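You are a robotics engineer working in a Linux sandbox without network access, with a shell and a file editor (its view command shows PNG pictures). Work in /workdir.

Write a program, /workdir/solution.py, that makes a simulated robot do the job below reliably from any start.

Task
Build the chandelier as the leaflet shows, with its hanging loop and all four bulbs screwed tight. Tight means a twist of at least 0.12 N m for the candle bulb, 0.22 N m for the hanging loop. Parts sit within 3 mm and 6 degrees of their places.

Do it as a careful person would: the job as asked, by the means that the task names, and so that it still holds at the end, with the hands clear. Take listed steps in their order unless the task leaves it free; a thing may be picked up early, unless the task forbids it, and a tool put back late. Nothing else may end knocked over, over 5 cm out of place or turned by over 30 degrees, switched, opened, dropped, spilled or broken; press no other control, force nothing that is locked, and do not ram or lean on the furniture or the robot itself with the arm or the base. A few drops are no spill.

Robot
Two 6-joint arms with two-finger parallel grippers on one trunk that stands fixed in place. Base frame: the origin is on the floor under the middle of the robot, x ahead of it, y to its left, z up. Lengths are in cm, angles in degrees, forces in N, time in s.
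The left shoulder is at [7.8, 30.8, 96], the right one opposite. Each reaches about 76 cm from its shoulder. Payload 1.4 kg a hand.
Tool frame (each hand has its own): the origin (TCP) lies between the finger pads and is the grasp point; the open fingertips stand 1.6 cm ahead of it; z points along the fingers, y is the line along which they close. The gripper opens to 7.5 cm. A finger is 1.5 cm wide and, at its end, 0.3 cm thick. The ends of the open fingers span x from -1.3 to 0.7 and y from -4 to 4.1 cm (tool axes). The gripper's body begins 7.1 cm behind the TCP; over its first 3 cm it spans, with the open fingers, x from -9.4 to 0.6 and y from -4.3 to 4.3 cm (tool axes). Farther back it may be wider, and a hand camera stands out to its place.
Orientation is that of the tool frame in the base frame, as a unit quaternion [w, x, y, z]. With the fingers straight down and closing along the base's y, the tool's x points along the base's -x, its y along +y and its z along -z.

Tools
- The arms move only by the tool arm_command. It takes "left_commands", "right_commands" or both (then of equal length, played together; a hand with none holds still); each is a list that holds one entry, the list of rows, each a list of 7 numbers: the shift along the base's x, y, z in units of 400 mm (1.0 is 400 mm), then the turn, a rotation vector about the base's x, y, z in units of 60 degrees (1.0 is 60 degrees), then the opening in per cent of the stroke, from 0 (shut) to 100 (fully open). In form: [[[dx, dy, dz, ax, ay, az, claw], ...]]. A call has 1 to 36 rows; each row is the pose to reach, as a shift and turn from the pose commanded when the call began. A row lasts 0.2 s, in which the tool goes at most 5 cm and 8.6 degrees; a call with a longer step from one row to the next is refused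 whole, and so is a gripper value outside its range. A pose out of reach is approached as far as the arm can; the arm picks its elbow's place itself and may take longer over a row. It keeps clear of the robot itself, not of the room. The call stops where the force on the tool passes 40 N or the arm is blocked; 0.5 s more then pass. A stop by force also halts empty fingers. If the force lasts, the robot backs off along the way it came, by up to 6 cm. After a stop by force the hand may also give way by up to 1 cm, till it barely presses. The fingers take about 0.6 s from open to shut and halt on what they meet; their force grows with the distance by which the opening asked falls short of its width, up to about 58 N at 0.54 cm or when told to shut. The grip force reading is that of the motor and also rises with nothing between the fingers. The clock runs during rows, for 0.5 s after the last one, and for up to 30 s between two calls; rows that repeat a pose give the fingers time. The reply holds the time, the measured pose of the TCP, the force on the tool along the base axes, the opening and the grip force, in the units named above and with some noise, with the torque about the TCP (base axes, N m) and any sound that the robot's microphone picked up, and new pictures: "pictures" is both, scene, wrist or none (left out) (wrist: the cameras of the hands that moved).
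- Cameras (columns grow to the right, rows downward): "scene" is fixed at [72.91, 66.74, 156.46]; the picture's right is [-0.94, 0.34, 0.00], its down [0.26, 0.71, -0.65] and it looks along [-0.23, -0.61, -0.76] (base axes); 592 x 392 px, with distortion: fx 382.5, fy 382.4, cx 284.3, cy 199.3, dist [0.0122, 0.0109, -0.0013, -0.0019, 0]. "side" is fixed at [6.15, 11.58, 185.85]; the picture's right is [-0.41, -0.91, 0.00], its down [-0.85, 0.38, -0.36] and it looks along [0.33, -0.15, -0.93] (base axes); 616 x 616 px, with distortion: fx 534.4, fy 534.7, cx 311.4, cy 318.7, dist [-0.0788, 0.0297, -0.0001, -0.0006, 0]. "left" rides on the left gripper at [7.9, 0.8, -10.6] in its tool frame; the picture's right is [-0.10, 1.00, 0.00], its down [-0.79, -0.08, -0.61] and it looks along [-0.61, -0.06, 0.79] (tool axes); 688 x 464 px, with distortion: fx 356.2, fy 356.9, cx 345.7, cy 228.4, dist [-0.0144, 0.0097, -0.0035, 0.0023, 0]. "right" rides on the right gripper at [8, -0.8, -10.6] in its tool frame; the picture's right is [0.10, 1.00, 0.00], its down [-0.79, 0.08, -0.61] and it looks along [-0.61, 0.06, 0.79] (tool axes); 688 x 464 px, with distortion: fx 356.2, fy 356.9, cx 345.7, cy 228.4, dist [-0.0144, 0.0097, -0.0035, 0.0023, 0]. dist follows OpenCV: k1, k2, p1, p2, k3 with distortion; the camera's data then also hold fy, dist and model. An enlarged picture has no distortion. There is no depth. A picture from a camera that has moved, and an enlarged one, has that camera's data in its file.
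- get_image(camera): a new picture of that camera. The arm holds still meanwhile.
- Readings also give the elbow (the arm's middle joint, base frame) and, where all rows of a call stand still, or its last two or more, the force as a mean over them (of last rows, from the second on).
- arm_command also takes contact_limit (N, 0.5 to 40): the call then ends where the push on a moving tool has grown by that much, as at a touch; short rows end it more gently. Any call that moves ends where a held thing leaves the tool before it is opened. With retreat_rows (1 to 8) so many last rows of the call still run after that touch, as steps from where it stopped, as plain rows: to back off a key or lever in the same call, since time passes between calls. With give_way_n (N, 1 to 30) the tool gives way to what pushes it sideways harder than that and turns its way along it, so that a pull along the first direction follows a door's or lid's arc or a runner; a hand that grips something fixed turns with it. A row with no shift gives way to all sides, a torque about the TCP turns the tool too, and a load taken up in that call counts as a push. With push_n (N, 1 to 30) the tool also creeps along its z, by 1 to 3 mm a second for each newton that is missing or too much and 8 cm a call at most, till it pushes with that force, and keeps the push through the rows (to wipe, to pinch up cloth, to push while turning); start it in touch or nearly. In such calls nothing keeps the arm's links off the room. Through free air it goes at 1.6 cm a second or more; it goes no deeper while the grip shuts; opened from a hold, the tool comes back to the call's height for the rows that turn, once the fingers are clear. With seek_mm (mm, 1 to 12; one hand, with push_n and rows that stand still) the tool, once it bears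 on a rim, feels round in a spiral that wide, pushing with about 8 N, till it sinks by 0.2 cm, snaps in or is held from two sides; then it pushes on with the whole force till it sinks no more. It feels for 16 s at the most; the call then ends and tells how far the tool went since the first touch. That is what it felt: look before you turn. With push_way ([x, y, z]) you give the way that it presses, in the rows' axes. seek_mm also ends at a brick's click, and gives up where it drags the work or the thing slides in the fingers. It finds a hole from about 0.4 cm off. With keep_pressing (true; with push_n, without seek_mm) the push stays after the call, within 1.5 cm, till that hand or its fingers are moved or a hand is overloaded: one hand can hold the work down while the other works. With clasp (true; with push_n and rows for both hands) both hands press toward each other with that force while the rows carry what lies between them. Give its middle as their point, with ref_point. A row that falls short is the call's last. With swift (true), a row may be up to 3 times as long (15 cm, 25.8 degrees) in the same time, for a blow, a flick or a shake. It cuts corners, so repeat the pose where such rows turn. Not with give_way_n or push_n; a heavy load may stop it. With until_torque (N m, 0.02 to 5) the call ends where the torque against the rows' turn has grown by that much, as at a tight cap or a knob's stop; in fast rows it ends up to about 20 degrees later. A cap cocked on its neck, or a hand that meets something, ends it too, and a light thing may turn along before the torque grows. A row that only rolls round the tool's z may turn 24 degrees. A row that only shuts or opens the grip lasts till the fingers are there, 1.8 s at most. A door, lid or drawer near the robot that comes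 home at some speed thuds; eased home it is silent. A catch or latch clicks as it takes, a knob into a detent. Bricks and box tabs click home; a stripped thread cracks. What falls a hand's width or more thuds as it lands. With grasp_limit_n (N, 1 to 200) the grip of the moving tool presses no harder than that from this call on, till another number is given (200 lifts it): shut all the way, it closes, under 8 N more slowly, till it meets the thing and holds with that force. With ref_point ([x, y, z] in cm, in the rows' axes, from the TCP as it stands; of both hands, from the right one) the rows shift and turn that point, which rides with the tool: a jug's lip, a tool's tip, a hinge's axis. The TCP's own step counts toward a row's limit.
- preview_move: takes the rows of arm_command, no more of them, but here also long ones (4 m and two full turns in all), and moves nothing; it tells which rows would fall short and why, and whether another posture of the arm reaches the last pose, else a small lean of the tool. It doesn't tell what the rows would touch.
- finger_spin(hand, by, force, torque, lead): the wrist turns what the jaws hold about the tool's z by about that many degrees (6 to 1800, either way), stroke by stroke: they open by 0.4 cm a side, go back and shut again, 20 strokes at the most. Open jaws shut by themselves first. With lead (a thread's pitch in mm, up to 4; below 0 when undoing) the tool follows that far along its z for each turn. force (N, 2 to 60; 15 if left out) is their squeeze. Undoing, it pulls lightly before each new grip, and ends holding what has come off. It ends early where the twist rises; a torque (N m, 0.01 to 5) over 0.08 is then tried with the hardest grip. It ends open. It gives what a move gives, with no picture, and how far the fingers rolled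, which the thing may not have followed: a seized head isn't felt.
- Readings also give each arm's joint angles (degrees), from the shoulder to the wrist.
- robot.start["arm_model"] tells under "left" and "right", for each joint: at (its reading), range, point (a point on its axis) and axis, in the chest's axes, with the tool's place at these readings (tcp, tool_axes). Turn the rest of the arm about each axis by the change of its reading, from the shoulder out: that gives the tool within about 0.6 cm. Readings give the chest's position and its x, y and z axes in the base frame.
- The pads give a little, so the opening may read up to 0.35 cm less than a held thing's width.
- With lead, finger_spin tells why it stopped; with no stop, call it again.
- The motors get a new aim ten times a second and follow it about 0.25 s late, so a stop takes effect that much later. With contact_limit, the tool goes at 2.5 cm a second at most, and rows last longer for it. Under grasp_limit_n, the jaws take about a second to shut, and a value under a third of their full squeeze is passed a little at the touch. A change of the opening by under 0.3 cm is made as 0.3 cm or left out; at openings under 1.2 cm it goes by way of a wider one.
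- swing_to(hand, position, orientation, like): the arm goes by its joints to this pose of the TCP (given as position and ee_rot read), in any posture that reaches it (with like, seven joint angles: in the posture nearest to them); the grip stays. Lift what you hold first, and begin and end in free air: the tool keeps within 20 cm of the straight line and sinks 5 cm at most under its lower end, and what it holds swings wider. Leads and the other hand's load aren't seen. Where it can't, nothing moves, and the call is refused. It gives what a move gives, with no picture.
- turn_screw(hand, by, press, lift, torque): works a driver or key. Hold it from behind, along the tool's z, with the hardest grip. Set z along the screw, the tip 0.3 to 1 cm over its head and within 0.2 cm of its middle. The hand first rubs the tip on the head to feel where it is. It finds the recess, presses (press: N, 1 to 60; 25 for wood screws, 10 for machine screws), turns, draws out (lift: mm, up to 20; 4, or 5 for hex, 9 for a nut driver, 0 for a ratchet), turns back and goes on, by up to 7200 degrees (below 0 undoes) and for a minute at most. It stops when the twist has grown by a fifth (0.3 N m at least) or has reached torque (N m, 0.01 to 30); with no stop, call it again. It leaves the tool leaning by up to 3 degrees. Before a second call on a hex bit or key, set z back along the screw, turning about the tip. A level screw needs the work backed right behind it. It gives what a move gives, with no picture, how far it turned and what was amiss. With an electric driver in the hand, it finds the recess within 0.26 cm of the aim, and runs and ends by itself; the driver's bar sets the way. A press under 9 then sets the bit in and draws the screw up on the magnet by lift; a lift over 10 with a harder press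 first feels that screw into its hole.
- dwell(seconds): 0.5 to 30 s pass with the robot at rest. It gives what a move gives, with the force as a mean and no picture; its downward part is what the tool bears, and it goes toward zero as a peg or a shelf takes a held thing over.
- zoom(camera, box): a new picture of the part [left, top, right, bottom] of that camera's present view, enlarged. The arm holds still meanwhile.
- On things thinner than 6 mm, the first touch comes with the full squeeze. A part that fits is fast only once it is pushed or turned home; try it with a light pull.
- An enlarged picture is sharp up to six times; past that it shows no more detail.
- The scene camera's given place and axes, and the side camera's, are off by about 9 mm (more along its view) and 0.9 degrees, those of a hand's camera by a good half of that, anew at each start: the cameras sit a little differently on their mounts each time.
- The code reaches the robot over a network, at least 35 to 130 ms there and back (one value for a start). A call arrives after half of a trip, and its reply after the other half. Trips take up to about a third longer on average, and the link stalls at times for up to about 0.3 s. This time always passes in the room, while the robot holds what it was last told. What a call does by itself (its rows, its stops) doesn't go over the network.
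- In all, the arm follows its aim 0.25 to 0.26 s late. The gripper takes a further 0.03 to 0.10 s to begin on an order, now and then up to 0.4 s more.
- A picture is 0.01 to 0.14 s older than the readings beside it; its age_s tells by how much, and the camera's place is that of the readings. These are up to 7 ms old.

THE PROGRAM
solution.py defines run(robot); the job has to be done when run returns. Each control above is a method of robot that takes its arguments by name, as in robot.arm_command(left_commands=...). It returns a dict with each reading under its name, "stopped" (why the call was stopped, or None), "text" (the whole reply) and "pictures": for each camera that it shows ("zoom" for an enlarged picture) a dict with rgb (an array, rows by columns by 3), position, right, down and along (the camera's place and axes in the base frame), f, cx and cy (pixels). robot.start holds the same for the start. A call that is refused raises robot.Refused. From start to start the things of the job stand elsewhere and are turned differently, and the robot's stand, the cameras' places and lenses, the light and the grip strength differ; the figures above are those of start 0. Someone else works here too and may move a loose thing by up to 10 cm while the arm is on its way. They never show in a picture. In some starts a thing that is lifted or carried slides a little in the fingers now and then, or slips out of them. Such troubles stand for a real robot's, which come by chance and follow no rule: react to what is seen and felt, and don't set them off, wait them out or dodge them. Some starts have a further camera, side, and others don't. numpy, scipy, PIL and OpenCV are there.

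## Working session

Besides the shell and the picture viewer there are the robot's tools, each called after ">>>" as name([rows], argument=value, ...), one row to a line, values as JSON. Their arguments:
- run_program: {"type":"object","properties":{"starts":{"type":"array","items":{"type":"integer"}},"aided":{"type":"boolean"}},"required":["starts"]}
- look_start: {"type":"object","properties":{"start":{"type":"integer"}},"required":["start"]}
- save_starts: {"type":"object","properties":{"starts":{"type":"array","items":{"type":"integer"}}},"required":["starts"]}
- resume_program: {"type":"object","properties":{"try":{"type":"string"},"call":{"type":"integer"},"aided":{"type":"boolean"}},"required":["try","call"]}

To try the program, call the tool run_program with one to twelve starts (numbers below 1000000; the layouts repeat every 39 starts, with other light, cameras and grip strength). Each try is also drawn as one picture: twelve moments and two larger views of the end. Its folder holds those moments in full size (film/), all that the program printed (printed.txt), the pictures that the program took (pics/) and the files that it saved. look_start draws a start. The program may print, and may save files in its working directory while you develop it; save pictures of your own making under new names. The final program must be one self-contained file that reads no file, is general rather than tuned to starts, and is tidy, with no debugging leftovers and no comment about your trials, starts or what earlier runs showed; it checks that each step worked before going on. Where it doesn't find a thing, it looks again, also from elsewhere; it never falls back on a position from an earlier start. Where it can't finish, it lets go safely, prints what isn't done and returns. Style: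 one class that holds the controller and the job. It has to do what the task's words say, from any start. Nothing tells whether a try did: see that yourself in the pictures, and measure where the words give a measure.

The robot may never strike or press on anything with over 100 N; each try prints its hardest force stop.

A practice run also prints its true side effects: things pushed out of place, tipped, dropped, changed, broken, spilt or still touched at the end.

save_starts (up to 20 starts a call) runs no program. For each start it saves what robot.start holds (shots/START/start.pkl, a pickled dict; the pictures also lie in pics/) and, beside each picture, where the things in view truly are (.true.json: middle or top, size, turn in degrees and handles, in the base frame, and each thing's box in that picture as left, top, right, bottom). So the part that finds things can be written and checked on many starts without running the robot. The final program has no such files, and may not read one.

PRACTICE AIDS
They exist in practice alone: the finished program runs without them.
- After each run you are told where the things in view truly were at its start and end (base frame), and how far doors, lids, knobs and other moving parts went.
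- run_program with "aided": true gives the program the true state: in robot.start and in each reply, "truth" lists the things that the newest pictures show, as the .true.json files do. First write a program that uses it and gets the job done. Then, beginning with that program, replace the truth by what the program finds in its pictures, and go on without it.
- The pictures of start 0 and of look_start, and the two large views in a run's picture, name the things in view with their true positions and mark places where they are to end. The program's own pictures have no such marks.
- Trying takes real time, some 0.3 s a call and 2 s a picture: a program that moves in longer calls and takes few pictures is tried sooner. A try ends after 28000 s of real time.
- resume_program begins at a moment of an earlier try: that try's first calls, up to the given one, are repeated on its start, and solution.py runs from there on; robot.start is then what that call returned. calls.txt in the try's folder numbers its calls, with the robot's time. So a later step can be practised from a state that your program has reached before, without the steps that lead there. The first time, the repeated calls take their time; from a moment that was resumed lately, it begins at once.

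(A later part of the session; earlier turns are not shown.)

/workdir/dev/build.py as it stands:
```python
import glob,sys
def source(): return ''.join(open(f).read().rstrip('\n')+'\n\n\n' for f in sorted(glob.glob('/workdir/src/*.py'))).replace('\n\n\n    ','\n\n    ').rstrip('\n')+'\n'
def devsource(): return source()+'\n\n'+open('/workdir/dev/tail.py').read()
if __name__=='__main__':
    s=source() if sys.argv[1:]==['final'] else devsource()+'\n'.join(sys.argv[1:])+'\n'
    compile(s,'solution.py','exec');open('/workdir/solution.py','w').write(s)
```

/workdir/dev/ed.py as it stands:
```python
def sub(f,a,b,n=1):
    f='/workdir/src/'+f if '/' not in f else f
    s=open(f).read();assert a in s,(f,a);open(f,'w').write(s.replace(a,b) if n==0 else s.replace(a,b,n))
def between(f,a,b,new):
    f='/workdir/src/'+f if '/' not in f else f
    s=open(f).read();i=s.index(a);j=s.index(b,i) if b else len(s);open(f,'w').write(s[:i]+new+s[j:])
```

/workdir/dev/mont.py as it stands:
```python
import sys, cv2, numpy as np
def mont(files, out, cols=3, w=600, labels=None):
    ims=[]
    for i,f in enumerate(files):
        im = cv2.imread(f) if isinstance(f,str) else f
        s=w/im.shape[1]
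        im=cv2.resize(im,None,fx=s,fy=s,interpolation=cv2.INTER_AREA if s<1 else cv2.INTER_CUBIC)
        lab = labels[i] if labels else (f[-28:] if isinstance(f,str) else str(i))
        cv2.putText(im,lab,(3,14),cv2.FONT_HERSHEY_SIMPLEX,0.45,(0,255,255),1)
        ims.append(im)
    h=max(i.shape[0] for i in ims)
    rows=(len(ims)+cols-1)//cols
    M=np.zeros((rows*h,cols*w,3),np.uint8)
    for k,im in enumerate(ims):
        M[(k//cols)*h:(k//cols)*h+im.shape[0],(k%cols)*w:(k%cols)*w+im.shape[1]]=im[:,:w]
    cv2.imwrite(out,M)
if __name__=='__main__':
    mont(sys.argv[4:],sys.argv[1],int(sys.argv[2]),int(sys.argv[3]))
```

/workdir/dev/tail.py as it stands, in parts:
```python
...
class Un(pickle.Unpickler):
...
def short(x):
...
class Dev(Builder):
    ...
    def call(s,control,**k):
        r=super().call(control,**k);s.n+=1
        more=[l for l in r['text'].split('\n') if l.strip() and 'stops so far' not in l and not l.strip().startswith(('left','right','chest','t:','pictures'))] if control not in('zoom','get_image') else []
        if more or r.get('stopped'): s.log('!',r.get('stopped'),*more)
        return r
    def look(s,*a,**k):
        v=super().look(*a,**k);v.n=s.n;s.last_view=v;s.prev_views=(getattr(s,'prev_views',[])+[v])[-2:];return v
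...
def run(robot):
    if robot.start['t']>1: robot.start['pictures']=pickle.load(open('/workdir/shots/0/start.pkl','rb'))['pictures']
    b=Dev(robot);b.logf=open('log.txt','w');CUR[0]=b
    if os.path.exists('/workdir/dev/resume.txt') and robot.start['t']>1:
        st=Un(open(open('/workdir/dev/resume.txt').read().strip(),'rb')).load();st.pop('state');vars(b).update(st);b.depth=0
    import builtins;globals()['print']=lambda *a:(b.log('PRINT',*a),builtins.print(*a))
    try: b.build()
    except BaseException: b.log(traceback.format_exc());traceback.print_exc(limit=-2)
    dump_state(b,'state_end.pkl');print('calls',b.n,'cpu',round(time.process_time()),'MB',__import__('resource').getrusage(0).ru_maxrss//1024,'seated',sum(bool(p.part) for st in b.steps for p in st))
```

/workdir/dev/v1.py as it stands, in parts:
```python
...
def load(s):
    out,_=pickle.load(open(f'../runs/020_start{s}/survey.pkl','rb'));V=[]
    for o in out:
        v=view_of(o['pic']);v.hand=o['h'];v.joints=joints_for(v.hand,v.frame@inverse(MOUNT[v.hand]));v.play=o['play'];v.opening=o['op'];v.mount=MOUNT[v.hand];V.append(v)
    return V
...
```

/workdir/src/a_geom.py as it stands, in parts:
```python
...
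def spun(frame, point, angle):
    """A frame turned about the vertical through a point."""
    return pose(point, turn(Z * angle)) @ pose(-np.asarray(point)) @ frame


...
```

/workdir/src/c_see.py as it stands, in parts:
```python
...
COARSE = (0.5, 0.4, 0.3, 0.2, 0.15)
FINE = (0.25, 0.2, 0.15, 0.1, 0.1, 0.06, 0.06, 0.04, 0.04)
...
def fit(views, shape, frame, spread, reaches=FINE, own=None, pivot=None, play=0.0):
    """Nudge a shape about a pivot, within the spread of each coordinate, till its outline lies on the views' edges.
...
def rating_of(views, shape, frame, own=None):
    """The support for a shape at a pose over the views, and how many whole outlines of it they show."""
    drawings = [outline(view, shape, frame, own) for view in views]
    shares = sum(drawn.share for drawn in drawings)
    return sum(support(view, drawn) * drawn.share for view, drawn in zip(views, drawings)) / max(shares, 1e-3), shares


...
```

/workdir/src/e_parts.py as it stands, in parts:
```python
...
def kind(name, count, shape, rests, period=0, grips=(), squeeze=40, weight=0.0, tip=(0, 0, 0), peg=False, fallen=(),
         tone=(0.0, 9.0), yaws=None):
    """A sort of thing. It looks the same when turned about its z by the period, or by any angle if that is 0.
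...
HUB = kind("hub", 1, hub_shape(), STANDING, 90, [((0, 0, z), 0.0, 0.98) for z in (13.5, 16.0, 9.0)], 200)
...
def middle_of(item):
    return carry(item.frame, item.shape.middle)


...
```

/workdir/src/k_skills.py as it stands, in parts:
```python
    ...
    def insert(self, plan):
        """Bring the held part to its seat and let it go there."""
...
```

>>> run_program(starts=[0,1,2,3,5,8,9,13])

```text
start 0: the program ran to its end; ended at 266 s after 105 calls; force stops 0; side effects: lamp arm3 is still touched; picture: runs/024_start0/film.png
truly, at the start (base frame, cm): chandelier hub middle [36.3, -8.4, 83.2], turned 24.0 degrees; chandelier arm middle [33.5, 20.9, 80.7], turned 90.0 degrees; candle cup middle [61.3, 13.6, 74.8], turned -15.0 degrees; candle sleeve middle [68.5, -33.2, 76.6], turned -89.0 degrees; chandelier arm middle [38.7, 20.9, 80.7], turned 90.0 degrees; candle cup middle [48.0, 45.9, 74.8], turned 95.0 degrees; candle sleeve middle [51.6, -29.0, 76.6], turned -50.0 degrees; chandelier arm middle [43.9, 20.9, 80.7], turned 90.0 degrees; candle cup middle [66.3, -0.5, 74.8], turned 49.0 degrees; candle sleeve middle [36.9, -58.6, 76.6], turned -65.0 degrees; chandelier arm middle [49.1, 20.9, 80.7], turned 90.0 degrees; candle cup middle [43.8, 4.5, 74.8], turned -42.0 degrees; candle sleeve middle [58.5, -37.4, 76.6], turned 82.0 degrees; hub cover middle [36.7, -43.9, 75.5], turned -35.0 degrees; oak column middle [36.8, -19.1, 77.9], turned 99.0 degrees; brass collar middle [60.1, -22.1, 74.8], turned 79.0 degrees
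truly, at the end (base frame, cm): chandelier hub middle [37.7, 0.0, 83.2], turned 44.0 degrees; chandelier arm middle [33.5, 20.9, 80.7], turned 90.0 degrees; candle cup middle [61.3, 13.6, 74.8], turned -15.0 degrees; candle sleeve middle [68.5, -33.2, 76.6], turned -89.0 degrees; chandelier arm middle [38.7, 20.9, 80.7], turned 90.0 degrees; candle cup middle [48.0, 45.9, 74.8], turned 95.0 degrees; candle sleeve middle [51.6, -29.0, 76.6], turned -50.0 degrees; chandelier arm middle [43.9, 20.9, 80.7], turned 90.0 degrees; candle cup middle [66.3, -0.5, 74.8], turned 49.0 degrees; candle sleeve middle [36.9, -58.6, 76.6], turned -65.0 degrees; chandelier arm middle [32.0, 5.9, 84.2], turned 134.0 degrees; candle cup middle [38.2, 40.4, 74.8], turned 103.0 degrees; candle sleeve middle [58.5, -37.4, 76.6], turned 82.0 degrees; hub cover middle [36.7, -43.9, 75.5], turned -35.0 degrees; oak column middle [36.8, -19.1, 77.9], turned 99.0 degrees; brass collar middle [60.1, -22.1, 74.8], turned 79.0 degrees
Traceback (most recent call last):
  File "solution.py", line 446, in best_fit
    fits = [fit(views, shape, frame, spread, reaches, own, **how) for frame in frames]
            ~~~^^^^^^^^^^^^^^^^^^^^^^^^^^^^^^^^^^^^^^^^^^^^^^^^^^
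  File "solution.py", line 417, in fit
    for stage, reach in enumerate((0.1,) * (play > 0) + tuple(reaches)):
                                  ~~~~~~~^~~~~~~~~~~~
TypeError: can't multiply sequence by non-int of type 'numpy.bool'
calls 105 cpu 87 MB 363 seated 0

start 1: the program ran to its end; ended at 245 s after 97 calls; force stops 0; side effects: none; picture: runs/024_start1/film.png
truly, at the start (base frame, cm): chandelier hub middle [54.4, -9.4, 83.2], turned -101.0 degrees; chandelier arm middle [28.5, 15.9, 80.7], turned 90.0 degrees; candle cup middle [54.7, 31.1, 74.8], turned -171.0 degrees; candle sleeve middle [29.8, -55.7, 76.6], turned -170.0 degrees; chandelier arm middle [33.7, 15.9, 80.7], turned 90.0 degrees; candle cup middle [59.1, 16.2, 74.8], turned 155.0 degrees; candle sleeve middle [59.7, -37.0, 76.6], turned -90.0 degrees; chandelier arm middle [38.9, 15.9, 80.7], turned 90.0 degrees; candle cup middle [32.5, 1.1, 74.8], turned 5.0 degrees; candle sleeve middle [44.9, -41.2, 76.6], turned -92.0 degrees; chandelier arm middle [44.1, 15.9, 80.7], turned 90.0 degrees; candle cup middle [52.7, -30.3, 74.8], turned 142.0 degrees; candle sleeve middle [53.6, -40.7, 76.6], turned -1.0 degrees; hub cover middle [43.1, -58.9, 75.5], turned -23.0 degrees; oak column middle [26.6, -44.6, 77.9], turned 87.0 degrees; brass collar middle [73.0, -37.7, 74.8], turned 78.0 degrees
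truly, at the end (base frame, cm): chandelier hub middle [58.1, -15.7, 83.2], turned -99.0 degrees; chandelier arm middle [28.5, 15.9, 80.7], turned 90.0 degrees; candle cup middle [54.7, 31.1, 74.8], turned -171.0 degrees; candle sleeve middle [29.8, -55.7, 76.6], turned -170.0 degrees; chandelier arm middle [33.7, 15.9, 80.7], turned 90.0 degrees; candle cup middle [59.1, 16.2, 74.8], turned 155.0 degrees; candle sleeve middle [59.7, -37.0, 76.6], turned -90.0 degrees; chandelier arm middle [38.9, 15.9, 80.7], turned 90.0 degrees; candle cup middle [42.3, 33.3, 74.8], turned 109.0 degrees; candle sleeve middle [44.9, -41.2, 76.6], turned -92.0 degrees; chandelier arm middle [44.1, 15.9, 80.7], turned 90.0 degrees; candle cup middle [52.7, -30.3, 74.8], turned 142.0 degrees; candle sleeve middle [53.6, -40.7, 76.6], turned -1.0 degrees; hub cover middle [43.1, -58.9, 75.5], turned -23.0 degrees; oak column middle [26.6, -44.6, 77.9], turned 87.0 degrees; brass collar middle [73.0, -37.7, 74.8], turned 78.0 degrees
Setback: the hub is not where it was.
Setback: the hub is not where it was.
Setback: the hub is not where it was.
Setback: the hub is not where it was.
Traceback (most recent call last):
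  File "solution.py", line 2100, in persist
    self.recover()
    ~~~~~~~~~~~~^^
  File "solution.py", line 2225, in _rec
    if s.setbacks>3: raise RuntimeError('dev abort')
                     ^^^^^^^^^^^^^^^^^^^^^^^^^^^^^^^
RuntimeError: dev abort
calls 97 cpu 79 MB 363 seated 0

start 2: the program ran to its end; ended at 302 s after 113 calls; force stops 0; side effects: none; picture: runs/024_start2/film.png
truly, at the start (base frame, cm): chandelier hub middle [53.1, 5.6, 83.2], turned 177.0 degrees; chandelier arm middle [23.5, 20.9, 80.7], turned 90.0 degrees; candle cup middle [45.2, 37.6, 74.8], turned 89.0 degrees; candle sleeve middle [37.3, -7.5, 76.6], turned -144.0 degrees; chandelier arm middle [28.7, 20.9, 80.7], turned 90.0 degrees; candle cup middle [39.9, 6.0, 74.8], turned 85.0 degrees; candle sleeve middle [58.5, -29.6, 76.6], turned -19.0 degrees; chandelier arm middle [33.9, 20.9, 80.7], turned 90.0 degrees; candle cup middle [32.9, 44.0, 74.8], turned 38.0 degrees; candle sleeve middle [25.4, -41.0, 76.6], turned 172.0 degrees; chandelier arm middle [39.1, 20.9, 80.7], turned 90.0 degrees; candle cup middle [45.7, -23.1, 74.8], turned -68.0 degrees; candle sleeve middle [62.1, -23.0, 76.6], turned -171.0 degrees; hub cover middle [23.9, -51.6, 75.5], turned 104.0 degrees; oak column middle [39.9, -31.5, 77.9], turned -6.0 degrees; brass collar middle [36.5, -23.4, 74.8], turned 124.0 degrees
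truly, at the end (base frame, cm): chandelier hub middle [53.1, 5.6, 83.2], turned 177.0 degrees; chandelier arm middle [23.5, 20.9, 80.7], turned 90.0 degrees; candle cup middle [45.2, 37.6, 74.8], turned 89.0 degrees; candle sleeve middle [48.8, -31.7, 76.6], turned 49.0 degrees; chandelier arm middle [28.7, 20.9, 80.7], turned 90.0 degrees; candle cup middle [48.8, 28.5, 74.8], turned 115.0 degrees; candle sleeve middle [58.5, -29.6, 76.6], turned -19.0 degrees; chandelier arm middle [33.9, 20.9, 80.7], turned 90.0 degrees; candle cup middle [32.9, 44.0, 74.8], turned 38.0 degrees; candle sleeve middle [25.4, -41.0, 76.6], turned 172.0 degrees; candle cup middle [45.7, -23.1, 74.8], turned -68.0 degrees; candle sleeve middle [62.1, -23.0, 76.6], turned -171.0 degrees; hub cover middle [23.9, -51.6, 75.5], turned 104.0 degrees; oak column middle [39.9, -31.5, 77.9], turned -6.0 degrees; brass collar middle [36.5, -23.4, 74.8], turned 124.0 degrees; candle bulb middle [42.5, 50.3, 75.6], turned -107.0 degrees
Setback: the hub is not where it was.
Setback: the hub is not where it was.
Setback: the hub is not where it was.
Setback: the hub is not where it was.
Traceback (most recent call last):
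  File "solution.py", line 2100, in persist
    self.recover()
    ~~~~~~~~~~~~^^
  File "solution.py", line 2225, in _rec
    if s.setbacks>3: raise RuntimeError('dev abort')
                     ^^^^^^^^^^^^^^^^^^^^^^^^^^^^^^^
RuntimeError: dev abort
calls 113 cpu 115 MB 363 seated 0

start 3: the program ran to its end; ended at 236 s after 92 calls; force stops 0; side effects: lamp arm0 is still touched; picture: runs/024_start3/film.png
truly, at the start (base frame, cm): chandelier hub middle [42.7, 12.9, 83.2], turned -88.0 degrees; chandelier arm middle [28.5, 30.9, 80.7], turned 90.0 degrees; candle cup middle [56.4, 48.6, 74.8], turned 124.0 degrees; candle sleeve middle [53.1, 11.4, 76.6], turned 108.0 degrees; chandelier arm middle [33.7, 30.9, 80.7], turned 90.0 degrees; candle cup middle [60.2, 22.4, 74.8], turned -75.0 degrees; candle sleeve middle [48.8, -9.8, 76.6], turned 23.0 degrees; chandelier arm middle [38.9, 30.9, 80.7], turned 90.0 degrees; candle cup middle [34.7, 43.1, 74.8], turned -78.0 degrees; candle sleeve middle [54.9, -24.1, 76.6], turned 6.0 degrees; chandelier arm middle [44.1, 30.9, 80.7], turned 90.0 degrees; candle cup middle [27.4, 17.4, 74.8], turned -17.0 degrees; candle sleeve middle [41.4, -18.2, 76.6], turned 2.0 degrees; hub cover middle [29.6, -39.4, 75.5], turned -4.0 degrees; oak column middle [50.2, 2.9, 77.9], turned 117.0 degrees; brass collar middle [58.5, 7.7, 74.8], turned 165.0 degrees
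truly, at the end (base frame, cm): chandelier hub middle [31.5, -6.3, 83.2], turned -47.0 degrees; chandelier arm middle [38.1, 8.1, 84.3], turned 44.0 degrees; candle cup middle [56.4, 48.6, 74.8], turned 124.0 degrees; candle sleeve middle [53.1, 11.4, 76.6], turned 108.0 degrees; chandelier arm middle [33.7, 30.9, 80.7], turned 90.0 degrees; candle cup middle [60.2, 22.4, 74.8], turned -75.0 degrees; candle sleeve middle [48.8, -9.8, 76.6], turned 23.0 degrees; chandelier arm middle [38.9, 30.9, 80.7], turned 90.0 degrees; candle cup middle [34.7, 43.1, 74.8], turned -78.0 degrees; candle sleeve middle [54.9, -24.1, 76.6], turned 6.0 degrees; chandelier arm middle [44.1, 30.9, 80.7], turned 90.0 degrees; candle cup middle [27.4, 17.4, 74.8], turned -17.0 degrees; candle sleeve middle [41.4, -18.2, 76.6], turned 2.0 degrees; hub cover middle [29.6, -39.4, 75.5], turned -4.0 degrees; oak column middle [50.2, 2.9, 77.9], turned 117.0 degrees; brass collar middle [58.5, 7.7, 74.8], turned 165.0 degrees
Traceback (most recent call last):
  File "solution.py", line 446, in best_fit
    fits = [fit(views, shape, frame, spread, reaches, own, **how) for frame in frames]
            ~~~^^^^^^^^^^^^^^^^^^^^^^^^^^^^^^^^^^^^^^^^^^^^^^^^^^
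  File "solution.py", line 417, in fit
    for stage, reach in enumerate((0.1,) * (play > 0) + tuple(reaches)):
                                  ~~~~~~~^~~~~~~~~~~~
TypeError: can't multiply sequence by non-int of type 'numpy.bool'
calls 92 cpu 84 MB 363 seated 0

start 5: the program ran to its end; ended at 213 s after 80 calls; force stops 0; side effects: lamp arm1 is still touched; picture: runs/024_start5/film.png
truly, at the start (base frame, cm): chandelier hub middle [45.5, -2.3, 83.2], turned 6.0 degrees; chandelier arm middle [33.5, 20.9, 80.7], turned 90.0 degrees; candle cup middle [58.6, 23.1, 74.8], turned 56.0 degrees; candle sleeve middle [42.8, -12.3, 76.6], turned -1.0 degrees; chandelier arm middle [38.7, 20.9, 80.7], turned 90.0 degrees; candle cup middle [60.3, 37.2, 74.8], turned 126.0 degrees; candle sleeve middle [65.4, -14.8, 76.6], turned -112.0 degrees; chandelier arm middle [43.9, 20.9, 80.7], turned 90.0 degrees; candle cup middle [65.9, -2.6, 74.8], turned 160.0 degrees; candle sleeve middle [55.2, -53.6, 76.6], turned 81.0 degrees; chandelier arm middle [49.1, 20.9, 80.7], turned 90.0 degrees; candle cup middle [63.9, 8.6, 74.8], turned -3.0 degrees; candle sleeve middle [52.3, -48.9, 76.6], turned -176.0 degrees; hub cover middle [34.3, -50.7, 75.5], turned 80.0 degrees; oak column middle [48.7, -16.7, 77.9], turned 93.0 degrees; brass collar middle [56.8, -9.8, 74.8], turned 127.0 degrees
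truly, at the end (base frame, cm): chandelier hub middle [37.8, 0.1, 83.2], turned 44.0 degrees; chandelier arm middle [33.5, 20.9, 80.7], turned 90.0 degrees; candle cup middle [58.6, 23.1, 74.8], turned 56.0 degrees; candle sleeve middle [42.8, -12.3, 76.6], turned -1.0 degrees; chandelier arm middle [32.2, 6.1, 84.6], turned 135.0 degrees; candle cup middle [60.3, 37.2, 74.8], turned 126.0 degrees; candle sleeve middle [65.4, -14.8, 76.6], turned -112.0 degrees; chandelier arm middle [43.9, 20.9, 80.7], turned 90.0 degrees; candle cup middle [65.9, -2.6, 74.8], turned 160.0 degrees; candle sleeve middle [55.2, -53.6, 76.6], turned 81.0 degrees; chandelier arm middle [49.1, 20.9, 80.7], turned 90.0 degrees; candle cup middle [63.9, 8.6, 74.8], turned -3.0 degrees; candle sleeve middle [52.3, -48.9, 76.6], turned -176.0 degrees; hub cover middle [34.3, -50.7, 75.5], turned 80.0 degrees; oak column middle [48.7, -16.7, 77.9], turned 93.0 degrees; brass collar middle [56.8, -9.8, 74.8], turned 127.0 degrees
Traceback (most recent call last):
  File "solution.py", line 446, in best_fit
    fits = [fit(views, shape, frame, spread, reaches, own, **how) for frame in frames]
            ~~~^^^^^^^^^^^^^^^^^^^^^^^^^^^^^^^^^^^^^^^^^^^^^^^^^^
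  File "solution.py", line 417, in fit
    for stage, reach in enumerate((0.1,) * (play > 0) + tuple(reaches)):
                                  ~~~~~~~^~~~~~~~~~~~
TypeError: can't multiply sequence by non-int of type 'numpy.bool'
calls 80 cpu 76 MB 366 seated 0

start 8: the program ran to its end; ended at 172 s after 64 calls; force stops 0; side effects: lamp arm2 is still touched; picture: runs/024_start8/film.png
truly, at the start (base frame, cm): chandelier hub middle [38.0, -4.2, 83.2], turned 6.0 degrees; chandelier arm middle [33.5, 15.9, 80.7], turned 90.0 degrees; candle cup middle [59.9, 28.1, 74.8], turned -93.0 degrees; candle sleeve middle [64.2, -9.7, 76.6], turned 40.0 degrees; chandelier arm middle [38.7, 15.9, 80.7], turned 90.0 degrees; candle cup middle [58.0, 19.0, 74.8], turned 68.0 degrees; candle sleeve middle [64.2, -39.1, 76.6], turned -15.0 degrees; chandelier arm middle [43.9, 15.9, 80.7], turned 90.0 degrees; candle cup middle [46.5, 38.4, 74.8], turned 137.0 degrees; candle sleeve middle [56.9, -27.0, 76.6], turned 92.0 degrees; chandelier arm middle [49.1, 15.9, 80.7], turned 90.0 degrees; candle cup middle [65.3, 10.3, 74.8], turned 153.0 degrees; candle sleeve middle [54.6, -52.4, 76.6], turned 56.0 degrees; hub cover middle [42.6, -58.3, 75.5], turned 52.0 degrees; oak column middle [54.8, -12.9, 77.9], turned -137.0 degrees; brass collar middle [63.0, -53.7, 74.8], turned 29.0 degrees
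truly, at the end (base frame, cm): chandelier hub middle [37.7, -5.1, 83.2], turned 42.0 degrees; chandelier arm middle [33.5, 15.9, 80.7], turned 90.0 degrees; candle cup middle [59.9, 28.1, 74.8], turned -93.0 degrees; candle sleeve middle [64.2, -9.7, 76.6], turned 40.0 degrees; chandelier arm middle [38.7, 15.9, 80.7], turned 90.0 degrees; candle cup middle [58.0, 19.0, 74.8], turned 68.0 degrees; candle sleeve middle [64.2, -39.1, 76.6], turned -15.0 degrees; chandelier arm middle [43.6, 0.2, 84.1], turned 42.0 degrees; candle cup middle [46.5, 38.4, 74.8], turned 137.0 degrees; candle sleeve middle [56.9, -27.0, 76.6], turned 92.0 degrees; chandelier arm middle [49.1, 15.9, 80.7], turned 90.0 degrees; candle cup middle [65.3, 10.3, 74.8], turned 153.0 degrees; candle sleeve middle [54.6, -52.4, 76.6], turned 56.0 degrees; hub cover middle [42.6, -58.3, 75.5], turned 52.0 degrees; oak column middle [54.8, -12.9, 77.9], turned -137.0 degrees; brass collar middle [63.0, -53.7, 74.8], turned 29.0 degrees
Traceback (most recent call last):
  File "solution.py", line 446, in best_fit
    fits = [fit(views, shape, frame, spread, reaches, own, **how) for frame in frames]
            ~~~^^^^^^^^^^^^^^^^^^^^^^^^^^^^^^^^^^^^^^^^^^^^^^^^^^
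  File "solution.py", line 417, in fit
    for stage, reach in enumerate((0.1,) * (play > 0) + tuple(reaches)):
                                  ~~~~~~~^~~~~~~~~~~~
TypeError: can't multiply sequence by non-int of type 'numpy.bool'
calls 64 cpu 67 MB 363 seated 0

start 9: the program ran to its end; ended at 270 s after 106 calls; force stops 0; side effects: lamp arm1 is still touched; picture: runs/024_start9/film.png
truly, at the start (base frame, cm): chandelier hub middle [54.4, 14.4, 83.2], turned 172.0 degrees; chandelier arm middle [28.5, 30.9, 80.7], turned 90.0 degrees; candle cup middle [38.3, 52.5, 74.8], turned 78.0 degrees; candle sleeve middle [36.4, -3.4, 76.6], turned 88.0 degrees; chandelier arm middle [33.7, 30.9, 80.7], turned 90.0 degrees; candle cup middle [50.6, 54.1, 74.8], turned 69.0 degrees; candle sleeve middle [55.3, -26.2, 76.6], turned 94.0 degrees; chandelier arm middle [38.9, 30.9, 80.7], turned 90.0 degrees; candle cup middle [55.2, 3.1, 74.8], turned -177.0 degrees; candle sleeve middle [25.1, 8.1, 76.6], turned -77.0 degrees; chandelier arm middle [44.1, 30.9, 80.7], turned 90.0 degrees; candle cup middle [33.5, 6.1, 74.8], turned 97.0 degrees; candle sleeve middle [55.2, -11.1, 76.6], turned 149.0 degrees; hub cover middle [30.4, -38.2, 75.5], turned 64.0 degrees; oak column middle [31.6, -28.0, 77.9], turned -137.0 degrees; brass collar middle [44.9, -7.1, 74.8], turned -128.0 degrees
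truly, at the end (base frame, cm): chandelier hub middle [35.8, 6.3, 83.2], turned -150.0 degrees; chandelier arm middle [28.5, 30.9, 80.7], turned 90.0 degrees; candle cup middle [38.3, 52.5, 74.8], turned 78.0 degrees; candle sleeve middle [36.4, -3.4, 76.6], turned 88.0 degrees; chandelier arm middle [42.9, 9.9, 84.3], turned 30.0 degrees; candle cup middle [50.6, 54.1, 74.8], turned 69.0 degrees; candle sleeve middle [55.3, -26.2, 76.6], turned 94.0 degrees; chandelier arm middle [38.9, 30.9, 80.7], turned 90.0 degrees; candle cup middle [55.2, 3.1, 74.8], turned -177.0 degrees; candle sleeve middle [25.1, 8.1, 76.6], turned -77.0 degrees; chandelier arm middle [44.1, 30.9, 80.7], turned 90.0 degrees; candle cup middle [48.0, -19.3, 74.8], turned 112.0 degrees; candle sleeve middle [55.2, -11.1, 76.6], turned 149.0 degrees; hub cover middle [30.4, -38.2, 75.5], turned 64.0 degrees; oak column middle [31.6, -28.0, 77.9], turned -137.0 degrees; brass collar middle [44.9, -7.1, 74.8], turned -128.0 degrees
Traceback (most recent call last):
  File "solution.py", line 446, in best_fit
    fits = [fit(views, shape, frame, spread, reaches, own, **how) for frame in frames]
            ~~~^^^^^^^^^^^^^^^^^^^^^^^^^^^^^^^^^^^^^^^^^^^^^^^^^^
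  File "solution.py", line 417, in fit
    for stage, reach in enumerate((0.1,) * (play > 0) + tuple(reaches)):
                                  ~~~~~~~^~~~~~~~~~~~
TypeError: can't multiply sequence by non-int of type 'numpy.bool'
calls 106 cpu 87 MB 363 seated 0

start 13: the program ran to its end; ended at 279 s after 105 calls; force stops 0; side effects: lamp arm3 is still touched; picture: runs/024_start13/film.png
truly, at the start (base frame, cm): chandelier hub middle [48.0, -4.0, 83.2], turned -17.0 degrees; chandelier arm middle [23.5, 15.9, 80.7], turned 90.0 degrees; candle cup middle [61.2, 25.9, 74.8], turned -160.0 degrees; candle sleeve middle [37.1, -6.8, 76.6], turned 150.0 degrees; chandelier arm middle [28.7, 15.9, 80.7], turned 90.0 degrees; candle cup middle [48.1, 24.4, 74.8], turned 125.0 degrees; candle sleeve middle [52.3, -29.6, 76.6], turned 41.0 degrees; chandelier arm middle [33.9, 15.9, 80.7], turned 90.0 degrees; candle cup middle [33.0, 30.6, 74.8], turned -129.0 degrees; candle sleeve middle [68.2, -45.7, 76.6], turned 117.0 degrees; chandelier arm middle [39.1, 15.9, 80.7], turned 90.0 degrees; candle cup middle [59.0, 9.5, 74.8], turned 178.0 degrees; candle sleeve middle [59.0, -18.0, 76.6], turned 32.0 degrees; hub cover middle [49.7, -59.8, 75.5], turned 157.0 degrees; oak column middle [54.1, -39.4, 77.9], turned 67.0 degrees; brass collar middle [44.7, -22.6, 74.8], turned 28.0 degrees
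truly, at the end (base frame, cm): chandelier hub middle [31.4, -6.3, 83.2], turned -45.0 degrees; chandelier arm middle [23.5, 15.9, 80.7], turned 90.0 degrees; candle cup middle [61.2, 25.9, 74.8], turned -160.0 degrees; candle sleeve middle [41.0, -30.5, 76.6], turned -31.0 degrees; chandelier arm middle [28.7, 15.9, 80.7], turned 90.0 degrees; candle cup middle [48.1, 24.4, 74.8], turned 125.0 degrees; candle sleeve middle [52.3, -29.6, 76.6], turned 41.0 degrees; chandelier arm middle [33.9, 15.9, 80.7], turned 90.0 degrees; candle cup middle [33.0, 30.6, 74.8], turned -129.0 degrees; candle sleeve middle [68.2, -45.7, 76.6], turned 117.0 degrees; chandelier arm middle [37.0, -0.4, 84.4], turned 45.0 degrees; candle cup middle [59.0, 9.5, 74.8], turned 178.0 degrees; candle sleeve middle [59.0, -18.0, 76.6], turned 32.0 degrees; hub cover middle [49.7, -59.8, 75.5], turned 157.0 degrees; oak column middle [54.1, -39.4, 77.9], turned 67.0 degrees; brass collar middle [44.7, -22.6, 74.8], turned 28.0 degrees
Traceback (most recent call last):
  File "solution.py", line 446, in best_fit
    fits = [fit(views, shape, frame, spread, reaches, own, **how) for frame in frames]
            ~~~^^^^^^^^^^^^^^^^^^^^^^^^^^^^^^^^^^^^^^^^^^^^^^^^^^
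  File "solution.py", line 417, in fit
    for stage, reach in enumerate((0.1,) * (play > 0) + tuple(reaches)):
                                  ~~~~~~~^~~~~~~~~~~~
TypeError: can't multiply sequence by non-int of type 'numpy.bool'
calls 105 cpu 88 MB 363 seated 0
```

```bash
cd /workdir; tail -n 15 /tmp/mem.log | tr '\n' ';'; echo; grep -v '^ *[0-9]* *[0-9.]* *\. ' runs/024_start1/log.txt | cut -c1-230 | head -60; ls runs/024_start1 runs/024_start2
```

```text
12:45:22 341 1.87;12:46:22 605 0.69;12:47:22 981 3.28;12:48:22 966 3.10;12:49:22 1026 2.72;12:50:22 1762 3.30;12:51:22 2804 4.18;12:52:22 2791 2.38;12:53:22 2318 1.41;12:54:22 1699 1.29;12:55:22 768 0.64;12:56:22 363 0.45;
   0    0.0 survey
  42  114.8  comb [hub, rack of arms, hub cover, oak column...] [40.  0. 74.]
  42  114.8  -> comb True 
  42  114.8 -> survey True cpu 49.4
  42  114.8 make_room
  42  114.8  comb [hub, arm] [35.  0. 74.]
  42  114.8  -> comb True 
  42  114.8  -> choose_site {cost=15.69 frame=<[32.5 -6.  74. ] tilt 0 yaw 45> start=<[53.56 -9.33 74.  ] tilt 0 yaw 79> stays=False} cpu 2.2
  42  114.8  -> in_the_way [[loop@[ 41.68 -16.83  75.02], [seat:loop0]], [cup@[31.66  1.23 74.85], [seat:cup0, seat:cup90, seat:cup180, seat:cup-90]], [bulb@[ 31.99 -14.58  75.64], [seat:bulb0, seat:bulb90, seat:bulb180, seat:bulb
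  42  114.8  -> choose_spot {cost=3.21 item=cup@[31.66  1.23 74.85] hand=left grasp=<[0. 0. 2.] tilt 0 yaw 75> opening=7.70 holder=None goal=<[41.5 33.5 74. ] tilt 0 yaw 105>} cpu 0.5
  42  114.8  take
  45  136.2   -> sight_loose True cup@[31.89  1.11 74.98] 0.74 
  48  140.9   -> grip 5.04 
  49  142.4  set_down
  51  147.5    fit sight_held 0.60 share 0.91 [ 0.04  0.03 -0.13  0.07 -0.56  0.  ]
  51  147.5   -> sight_held True [ 0.04  0.03 -0.13  0.07 -0.56  0.  ] 
  54  151.6   -> grip 6.54 
  56  153.1   -> sight_loose True cup@[41.58 33.51 74.95] 0.69 
  56  153.1 -> make_room False cpu 3.8
  56  153.1 make_room
  56  153.1  comb [hub, arm] [35.  0. 74.]
  56  153.1  -> comb True 
  56  153.1  -> in_the_way [[loop@[ 41.68 -16.83  75.02], [seat:loop0]], [bulb@[ 31.99 -14.58  75.64], [seat:bulb0, seat:bulb90, seat:bulb180, seat:bulb-90]]] 
  56  153.1  -> choose_spot {cost=6.78 item=bulb@[ 31.99 -14.58  75.64] hand=left grasp=<[-0.64 -0.    5.04] tilt 45 yaw 0> opening=5.74 holder=None goal=<[46.   45.5  75.84] tilt 87 yaw 0>} cpu 3.8
  56  153.1  take
  58  162.8   -> sight_loose True bulb@[ 32.16 -14.45  75.7 ] 0.62 
  61  167.3   -> grip 3.22 
  62  168.7  set_down
  64  174.8    fit sight_held 0.49 share 0.75 [-0.24 -0.   -0.28  0.09 -1.62  0.17]
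  64  174.8   -> sight_held True [-0.24 -0.   -0.28  0.09 -1.62  0.17] 
  67  179.1   -> grip 4.51 
  69  180.6   -> sight_loose True bulb@[41.77 45.95 75.7 ] 0.62 
  69  180.6 -> make_room False cpu 5.7
  69  180.6 make_room
  69  180.6  comb [hub, arm] [35.  0. 74.]
  69  180.6  -> comb True 
  69  180.6  -> in_the_way [[loop@[ 41.68 -16.83  75.02], [seat:loop0]]] 
  69  180.6  -> choose_spot {cost=12.20 item=loop@[ 41.68 -16.83  75.02] hand=right grasp=<[0.   0.46 1.04] tilt 68 yaw -90> opening=5.12 holder=None goal=<[ 29.58 -67.7   75.79] tilt 74 yaw -120>} cpu 7.2
  69  180.6  take
  72  196.7   -> sight_loose True loop@[ 41.61 -16.83  75.04] 0.57 
  75  201.6   -> grip 2.77 
  76  203.0  set_down
  78  208.4    fit sight_held 0.66 share 0.83 [-0.09  0.05  0.26  0.43 -1.15 -0.27]
  78  208.4   -> sight_held True [-0.09  0.05  0.26  0.43 -1.15 -0.27] 
  81  212.2   -> grip 3.97 
  83  213.6   -> sight_loose True loop@[ 27.09 -66.13  75.09] 0.6 
  83  213.6 -> make_room False cpu 8.6
  83  213.6 make_room
  83  213.6  comb [hub, arm] [35.  0. 74.]
  83  213.6  -> comb True 
  83  213.6  -> in_the_way [] 
  83  213.6  -> choose_slide {cost=1.18 item=hub@[53.56 -9.33 83.2 ] hand=right grasp=<[ 0.   0.  13.5] tilt 23 yaw 105> opening=3.38 goal=<[32.5 -6.  74. ] tilt 0 yaw 45>} 
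  83  213.6  slide_hub
  85  220.3    comb [hub] [53.56 -9.33 83.2 ] True
  85  220.3    -> comb True 
  85  220.3   -> sight_loose False hub@[53.56 -9.33 83.2 ] 0.12 cpu 0.7
  85  220.3  -> slide_hub SETBACK the hub is not where it was cpu 0.9
  85  220.3 -> make_room SETBACK the hub is not where it was cpu 1.2
  85  220.3 PRINT Setback: the hub is not where it was.
  85  220.3 make_room
runs/024_start1:
calls.txt
film
film.png
log.txt
pics
printed.txt
solution.py
state_0000_survey.pkl
state_0042_make_room.pkl
state_0056_make_room.pkl
state_0069_make_room.pkl
state_0083_make_room.pkl
state_0085_make_room.pkl
state_0089_make_room.pkl
state_0093_make_room.pkl
state_end.pkl
v0045_sight_loose.jpg
v0056_sight_loose.jpg
v0058_sight_loose.jpg
v0069_sight_loose.jpg
v0072_sight_loose.jpg
v0083_sight_loose.jpg
v0085_sight_loose.jpg
v0089_sight_loose.jpg
v0093_sight_loose.jpg
v0097_sight_loose.jpg

runs/024_start2:
calls.txt
film
film.png
log.txt
pics
printed.txt
solution.py
state_0000_survey.pkl
state_0042_make_room.pkl
state_0055_make_room.pkl
state_0069_make_room.pkl
state_0083_make_room.pkl
state_0097_make_room.pkl
state_0101_make_room.pkl
state_0105_make_room.pkl
state_0109_make_room.pkl
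state_end.pkl
v0044_sight_loose.jpg
v0055_sight_loose.jpg
v0058_sight_loose.jpg
v0069_sight_loose.jpg
v0072_sight_loose.jpg
v0083_sight_loose.jpg
v0086_sight_loose.jpg
v0097_sight_loose.jpg
v0101_sight_loose.jpg
v0105_sight_loose.jpg
v0109_sight_loose.jpg
v0113_sight_loose.jpg
```

```bash
cd /workdir; grep -v '^ *[0-9]* *[0-9.]* *\. ' runs/024_start1/log.txt | cut -c1-230 | sed -n '60,100p' | grep -E 'choose_sl|sight_loose|choose_site'; echo; grep -v '^ *[0-9]* *[0-9.]* *\. ' runs/024_start2/log.txt | cut -c1-230 | grep -E 'choose_sl|sight_loose|choose_site'; python dev/mont.py dev/m1.png 3 560 runs/024_start1/v0085* runs/024_start1/v0089* runs/024_start1/v0093* runs/024_start2/v0101* runs/024_start2/v0105* runs/024_start2/v0113*
```

```text
  85  220.3  -> choose_site {cost=12.95 frame=<[32.5 -6.  74. ] tilt 0 yaw 45> start=<[ 57.4  -15.44  74.  ] tilt 0 yaw 81> stays=False} cpu 1.6
  85  220.3  -> choose_slide {cost=1.38 item=hub@[ 57.4  -15.44  83.2 ] hand=right grasp=<[ 0.   0.  13.5] tilt 30 yaw 90> opening=3.38 goal=<[32.5 -6.  74. ] tilt 0 yaw 45>} 
  89  227.8   -> sight_loose False hub@[ 57.4  -15.44  83.2 ] 0.6 cpu 0.8
  89  227.8  -> choose_site {cost=12.96 frame=<[32.5 -6.  74. ] tilt 0 yaw 45> start=<[ 57.64 -15.44  74.  ] tilt 0 yaw 81> stays=False} cpu 2.3
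  89  227.8  -> choose_slide {cost=1.39 item=hub@[ 57.64 -15.44  83.2 ] hand=right grasp=<[ 0.   0.  13.5] tilt 30 yaw 90> opening=3.38 goal=<[32.5 -6.  74. ] tilt 0 yaw 45>} 
  93  236.5   -> sight_loose False hub@[ 57.64 -15.44  83.2 ] 0.61 cpu 1.1
  93  236.5  -> choose_site {cost=12.96 frame=<[32.5 -6.  74. ] tilt 0 yaw 45> start=<[ 57.55 -15.47  74.  ] tilt 0 yaw 81> stays=False} cpu 1.7
  93  236.5  -> choose_slide {cost=1.39 item=hub@[ 57.55 -15.47  83.2 ] hand=right grasp=<[ 0.   0.  13.5] tilt 30 yaw 90> opening=3.38 goal=<[32.5 -6.  74. ] tilt 0 yaw 45>} 
  97  244.7   -> sight_loose False hub@[ 57.55 -15.47  83.2 ] 0.65 cpu 0.8

  42  117.2  -> choose_site {cost=13.35 frame=<[31.5 -1.5 74. ] tilt 0 yaw 45> start=<[53.43  5.77 74.  ] tilt 0 yaw -2> stays=False} cpu 4.6
  44  137.2   -> sight_loose True sleeve@[37.52 -7.37 76.59] 0.73 
  55  155.1   -> sight_loose True sleeve@[ 49.23 -31.6   76.62] 0.83 
  58  166.4   -> sight_loose True cup@[40.37  5.92 74.95] 0.74 
  69  180.5   -> sight_loose True cup@[49.3  28.58 74.89] 0.77 
  72  206.6   -> sight_loose True bulb@[25.21 -8.15 75.69] 0.79 
  83  222.6   -> sight_loose True bulb@[ 35.31 -59.37  75.73] 0.78 
  86  245.6   -> sight_loose True bulb@[29.82  6.4  75.78] 0.8 
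  97  263.5   -> sight_loose True bulb@[42.93 50.64 75.7 ] 0.79 
  97  263.5  -> choose_slide {cost=1.39 item=hub@[53.43  5.77 83.2 ] hand=left grasp=<[ 0.   0.  13.5] tilt 30 yaw 150> opening=3.38 goal=<[31.5 -1.5 74. ] tilt 0 yaw -45>} 
 101  270.9   -> sight_loose False hub@[53.43  5.77 83.2 ] 0.63 cpu 0.8
 101  270.9  -> choose_site {cost=9.40 frame=<[31.5 -1.5 74. ] tilt 0 yaw 45> start=<[53.54  5.67 74.  ] tilt 0 yaw 88> stays=False} cpu 4.7
 101  270.9  -> choose_slide {cost=1.40 item=hub@[53.54  5.67 83.2 ] hand=left grasp=<[ 0.   0.  13.5] tilt 30 yaw 60> opening=3.38 goal=<[31.5 -1.5 74. ] tilt 0 yaw 45>} 
 105  281.2   -> sight_loose False hub@[53.54  5.67 83.2 ] 0.67 cpu 1.0
 105  281.2  -> choose_site {cost=9.40 frame=<[31.5 -1.5 74. ] tilt 0 yaw 45> start=<[53.52  5.74 74.  ] tilt 0 yaw 88> stays=False} cpu 4.6
 105  281.2  -> choose_slide {cost=1.39 item=hub@[53.52  5.74 83.2 ] hand=left grasp=<[ 0.   0.  13.5] tilt 30 yaw 60> opening=3.38 goal=<[31.5 -1.5 74. ] tilt 0 yaw 45>} 
 109  291.3   -> sight_loose False hub@[53.52  5.74 83.2 ] 0.65 cpu 0.9
 109  291.3  -> choose_site {cost=9.41 frame=<[31.5 -1.5 74. ] tilt 0 yaw 45> start=<[53.58  5.69 74.  ] tilt 0 yaw 88> stays=False} cpu 5.0
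 109  291.3  -> choose_slide {cost=1.40 item=hub@[53.58  5.69 83.2 ] hand=left grasp=<[ 0.   0.  13.5] tilt 30 yaw 60> opening=3.38 goal=<[31.5 -1.5 74. ] tilt 0 yaw 45>} 
 113  302.0   -> sight_loose False hub@[53.58  5.69 83.2 ] 0.68 cpu 0.7
```

View /workdir/dev/m1.png

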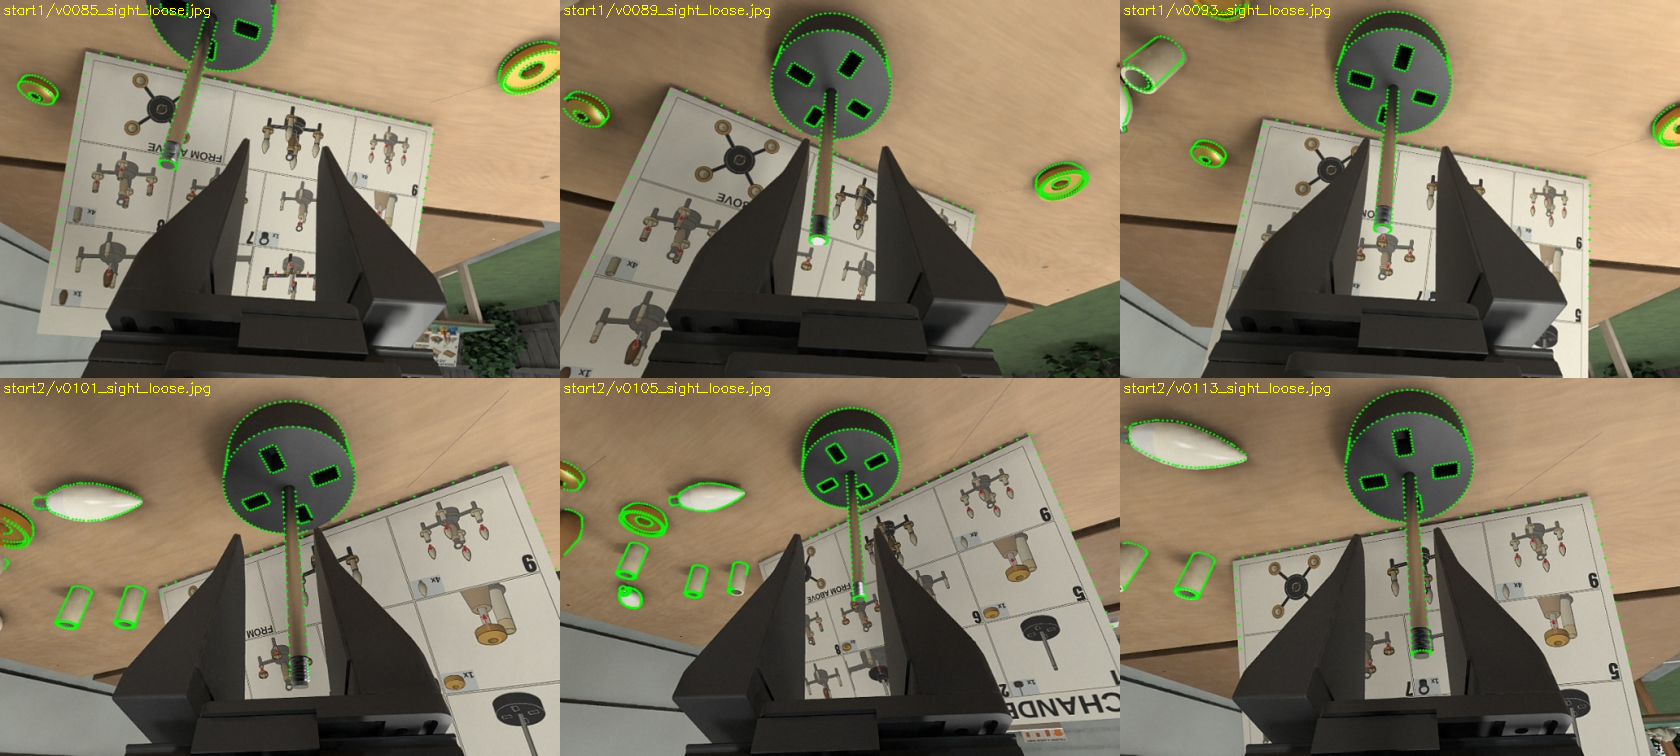

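```bash
cd /workdir; ls runs/024_start2/pics | tail -8; cat runs/024_start2/pics/$(ls runs/024_start2/pics | grep json | tail -1) | head -c 900; echo; tail -5 runs/024_start2/calls.txt | cut -c1-200; du -sh runs; df -h /workdir | tail -1
```

```text
134_left.json
134_left.png
136_left.json
136_left.png
138_left.json
138_left.png
140_left.json
140_left.png
{"position": [38.65, 8.22, 98.57], "right": [0.2578, 0.9658, 0.0277], "down": [0.6191, -0.1871, 0.7627], "along": [0.7418, -0.1795, -0.6461], "f": 356.2, "cx": 345.7, "cy": 228.4, "fy": 356.9, "dist": [-0.0144, 0.0097, -0.0035, 0.0023, 0], "model": "radial", "age_s": 0.082}
109 291.4 s get_image
110 299.2 s arm_command
111 299.3 s get_image
112 302.0 s arm_command
113 302.0 s get_image
1.1G	runs
/dev/vda        252G  3.2G   79G   4% /
```

```bash
cd /workdir && cat > /tmp/p3.py <<'EOF'
import sys; sys.path.insert(0,'/workdir/dev')
from ed import *
T='/workdir/dev/tail.py'
sub(T,"        r=super().call(control,**k);s.n+=1\n","""        r=super().call(control,**k);s.n+=1
        if s.record:
            with open('replies.pkl','ab') as f: pickle.dump((s.n,control,{**{a:b for a,b in r.items() if a!='truth'},'pictures':{c:{**p,'rgb':cv2.imencode('.png',p['rgb'],[cv2.IMWRITE_PNG_COMPRESSION,1])[1]} for c,p in (r.get('pictures') or {}).items()}}),f)
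""")
sub(T,"    quiet=0\n","    quiet=0;record=False\n")
sub(T,"    b=Dev(robot);b.logf","    Dev.record=True;b=Dev(robot);b.logf")
sub('c_see.py','(0.1,) * (play > 0)','(0.1,) * bool(play)')
EOF
python /tmp/p3.py
cat > dev/rp.py <<'EOF'
"replay helpers: from rp import *; b=at('024_start2',97); b.look(...) etc."
import sys,glob,pickle,os,json
from build import devsource
exec(devsource())
class Replay:
    class Refused(Exception): pass
    def __init__(s,run,n):
        s.start=pickle.load(open('/workdir/shots/0/start.pkl','rb'));s.rep={};s.n=n
        p=f'/workdir/runs/{run}/replies.pkl'
        if os.path.exists(p):
            with open(p,'rb') as f:
                try:
                    while True: k,c,r=pickle.load(f);s.rep[k]=(c,r)
                except EOFError: pass
    def get(s,k):
        c,r=s.rep[k];return c,{**r,'pictures':{a:{**p,'rgb':cv2.imdecode(p['rgb'],1)} for a,p in r['pictures'].items()}}
    def __getattr__(s,name):
        def f(**k):
            s.n+=1
            if s.n not in s.rep: raise EOFError('end of record')
            c,r=s.get(s.n)
            if c!=name: raise EOFError(f'diverged at {s.n}: {name} for {c}')
            return r
        return f
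def at(run,n,log=True):
    fs=sorted(f for f in glob.glob(f'/workdir/runs/{run}/state_[0-9]*.pkl') if int(os.path.basename(f)[6:10])<=n and 'screw' not in f) if n!='end' else [f'/workdir/runs/{run}/state_end.pkl']
    st=Un(open(fs[-1],'rb')).load();r=Replay(run,st.get('n',0));b=Dev(r);b.state.update(st.pop('state'));vars(b).update(st);b.depth=0
    b.logf=sys.stdout if log else open('/dev/null','w');CUR[0]=b;os.makedirs('/tmp/rp',exist_ok=True);os.chdir('/tmp/rp');return b
def picture(path):
    j=json.load(open(path[:-4]+'.json'));j['rgb']=cv2.imread(path)[:,:,::-1].copy();return j
EOF
cat > dev/d1.py <<'EOF'
from rp import *
b=at('024_start2',109)
p=picture('/workdir/runs/024_start2/pics/140_left.png')
b.call=lambda c,**k:{'pictures':{'left':p}}
v=b.look('left');hub=[t for t in b.things if t.kind is HUB][0]
print(short(hub.frame),rating_of([v],hub.shape,hub.frame,hub),rating_of([v],hub.shape,hub.frame))
for a in (0,-36,-12,12):
    f=fit([v],hub.shape,spun(hub.frame,middle_of(hub),a),(1.0, 1.0, 0.1, 0.3, 0.3, 10.0),COARSE + FINE[3:6],hub,play=1.0);print(a,short(f),rating_of([v],hub.shape,f,hub))
print(hub is b.hub,[t.kind.name for t in b.things])
EOF
cd dev; python d1.py
```

```text
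<[53.58  5.69 74.  ] tilt 0 yaw 88> (np.float64(0.8411116003990173), np.float64(0.9966216216216216)) (np.float64(0.0), np.float64(0.0))
0 <[53.59  5.69 74.02] tilt 0 yaw 88> (np.float64(0.8440983295440674), np.float64(0.9966216216216216))
-36 <[53.59  5.7  74.01] tilt 0 yaw 54> (np.float64(0.5303261280059814), np.float64(0.9967532467532467))
-12 <[53.58  5.7  74.01] tilt 0 yaw 76> (np.float64(0.5869523286819458), np.float64(0.9966216216216216))
12 <[53.58  5.7  74.01] tilt 0 yaw 100> (np.float64(0.5696473717689514), np.float64(0.9966996699669967))
False ['candle bulb', 'candle bulb', 'candle sleeve', 'candle cup', 'candle bulb', 'candle cup', 'candle cup', 'brass collar', 'candle sleeve', 'bulb block', 'candle bulb', 'candle cup', 'candle sleeve', 'candle sleeve', 'oak column', 'hub cover', 'hanging loop', 'leaflet', 'rack', 'arm', 'arm', 'arm', 'arm', 'hub']
```

```bash
cd /workdir/dev; sed -i 's/140_left/138_left/' d1.py; echo "hub.frame=fit([v],hub.shape,hub.frame,(1.0, 1.0, 0.1, 0.3, 0.3, 10.0),COARSE + FINE[3:6],hub,play=1.0);cv2.imwrite('/workdir/dev/m1.png',overlay(v,b.things))" >> d1.py; python d1.py
```

```text
<[53.58  5.69 74.  ] tilt 0 yaw 88> (np.float64(0.12038286030292511), np.float64(0.19169329073482427)) (np.float64(0.0), np.float64(0.0))
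0 <[53.64  5.91 73.99] tilt 0 yaw 88> (np.float64(0.6631157398223877), np.float64(0.1858974358974359))
-36 <[53.64  5.91 73.99] tilt 0 yaw 52> (np.float64(0.667783796787262), np.float64(0.20068027210884354))
-12 <[53.64  5.91 73.99] tilt 0 yaw 76> (np.float64(0.636067807674408), np.float64(0.19344262295081968))
12 <[53.64  5.91 73.99] tilt 0 yaw 100> (np.float64(0.6424354910850525), np.float64(0.1891025641025641))
False ['candle bulb', 'candle bulb', 'candle sleeve', 'candle cup', 'candle bulb', 'candle cup', 'candle cup', 'brass collar', 'candle sleeve', 'bulb block', 'candle bulb', 'candle cup', 'candle sleeve', 'candle sleeve', 'oak column', 'hub cover', 'hanging loop', 'leaflet', 'rack', 'arm', 'arm', 'arm', 'arm', 'hub']
```

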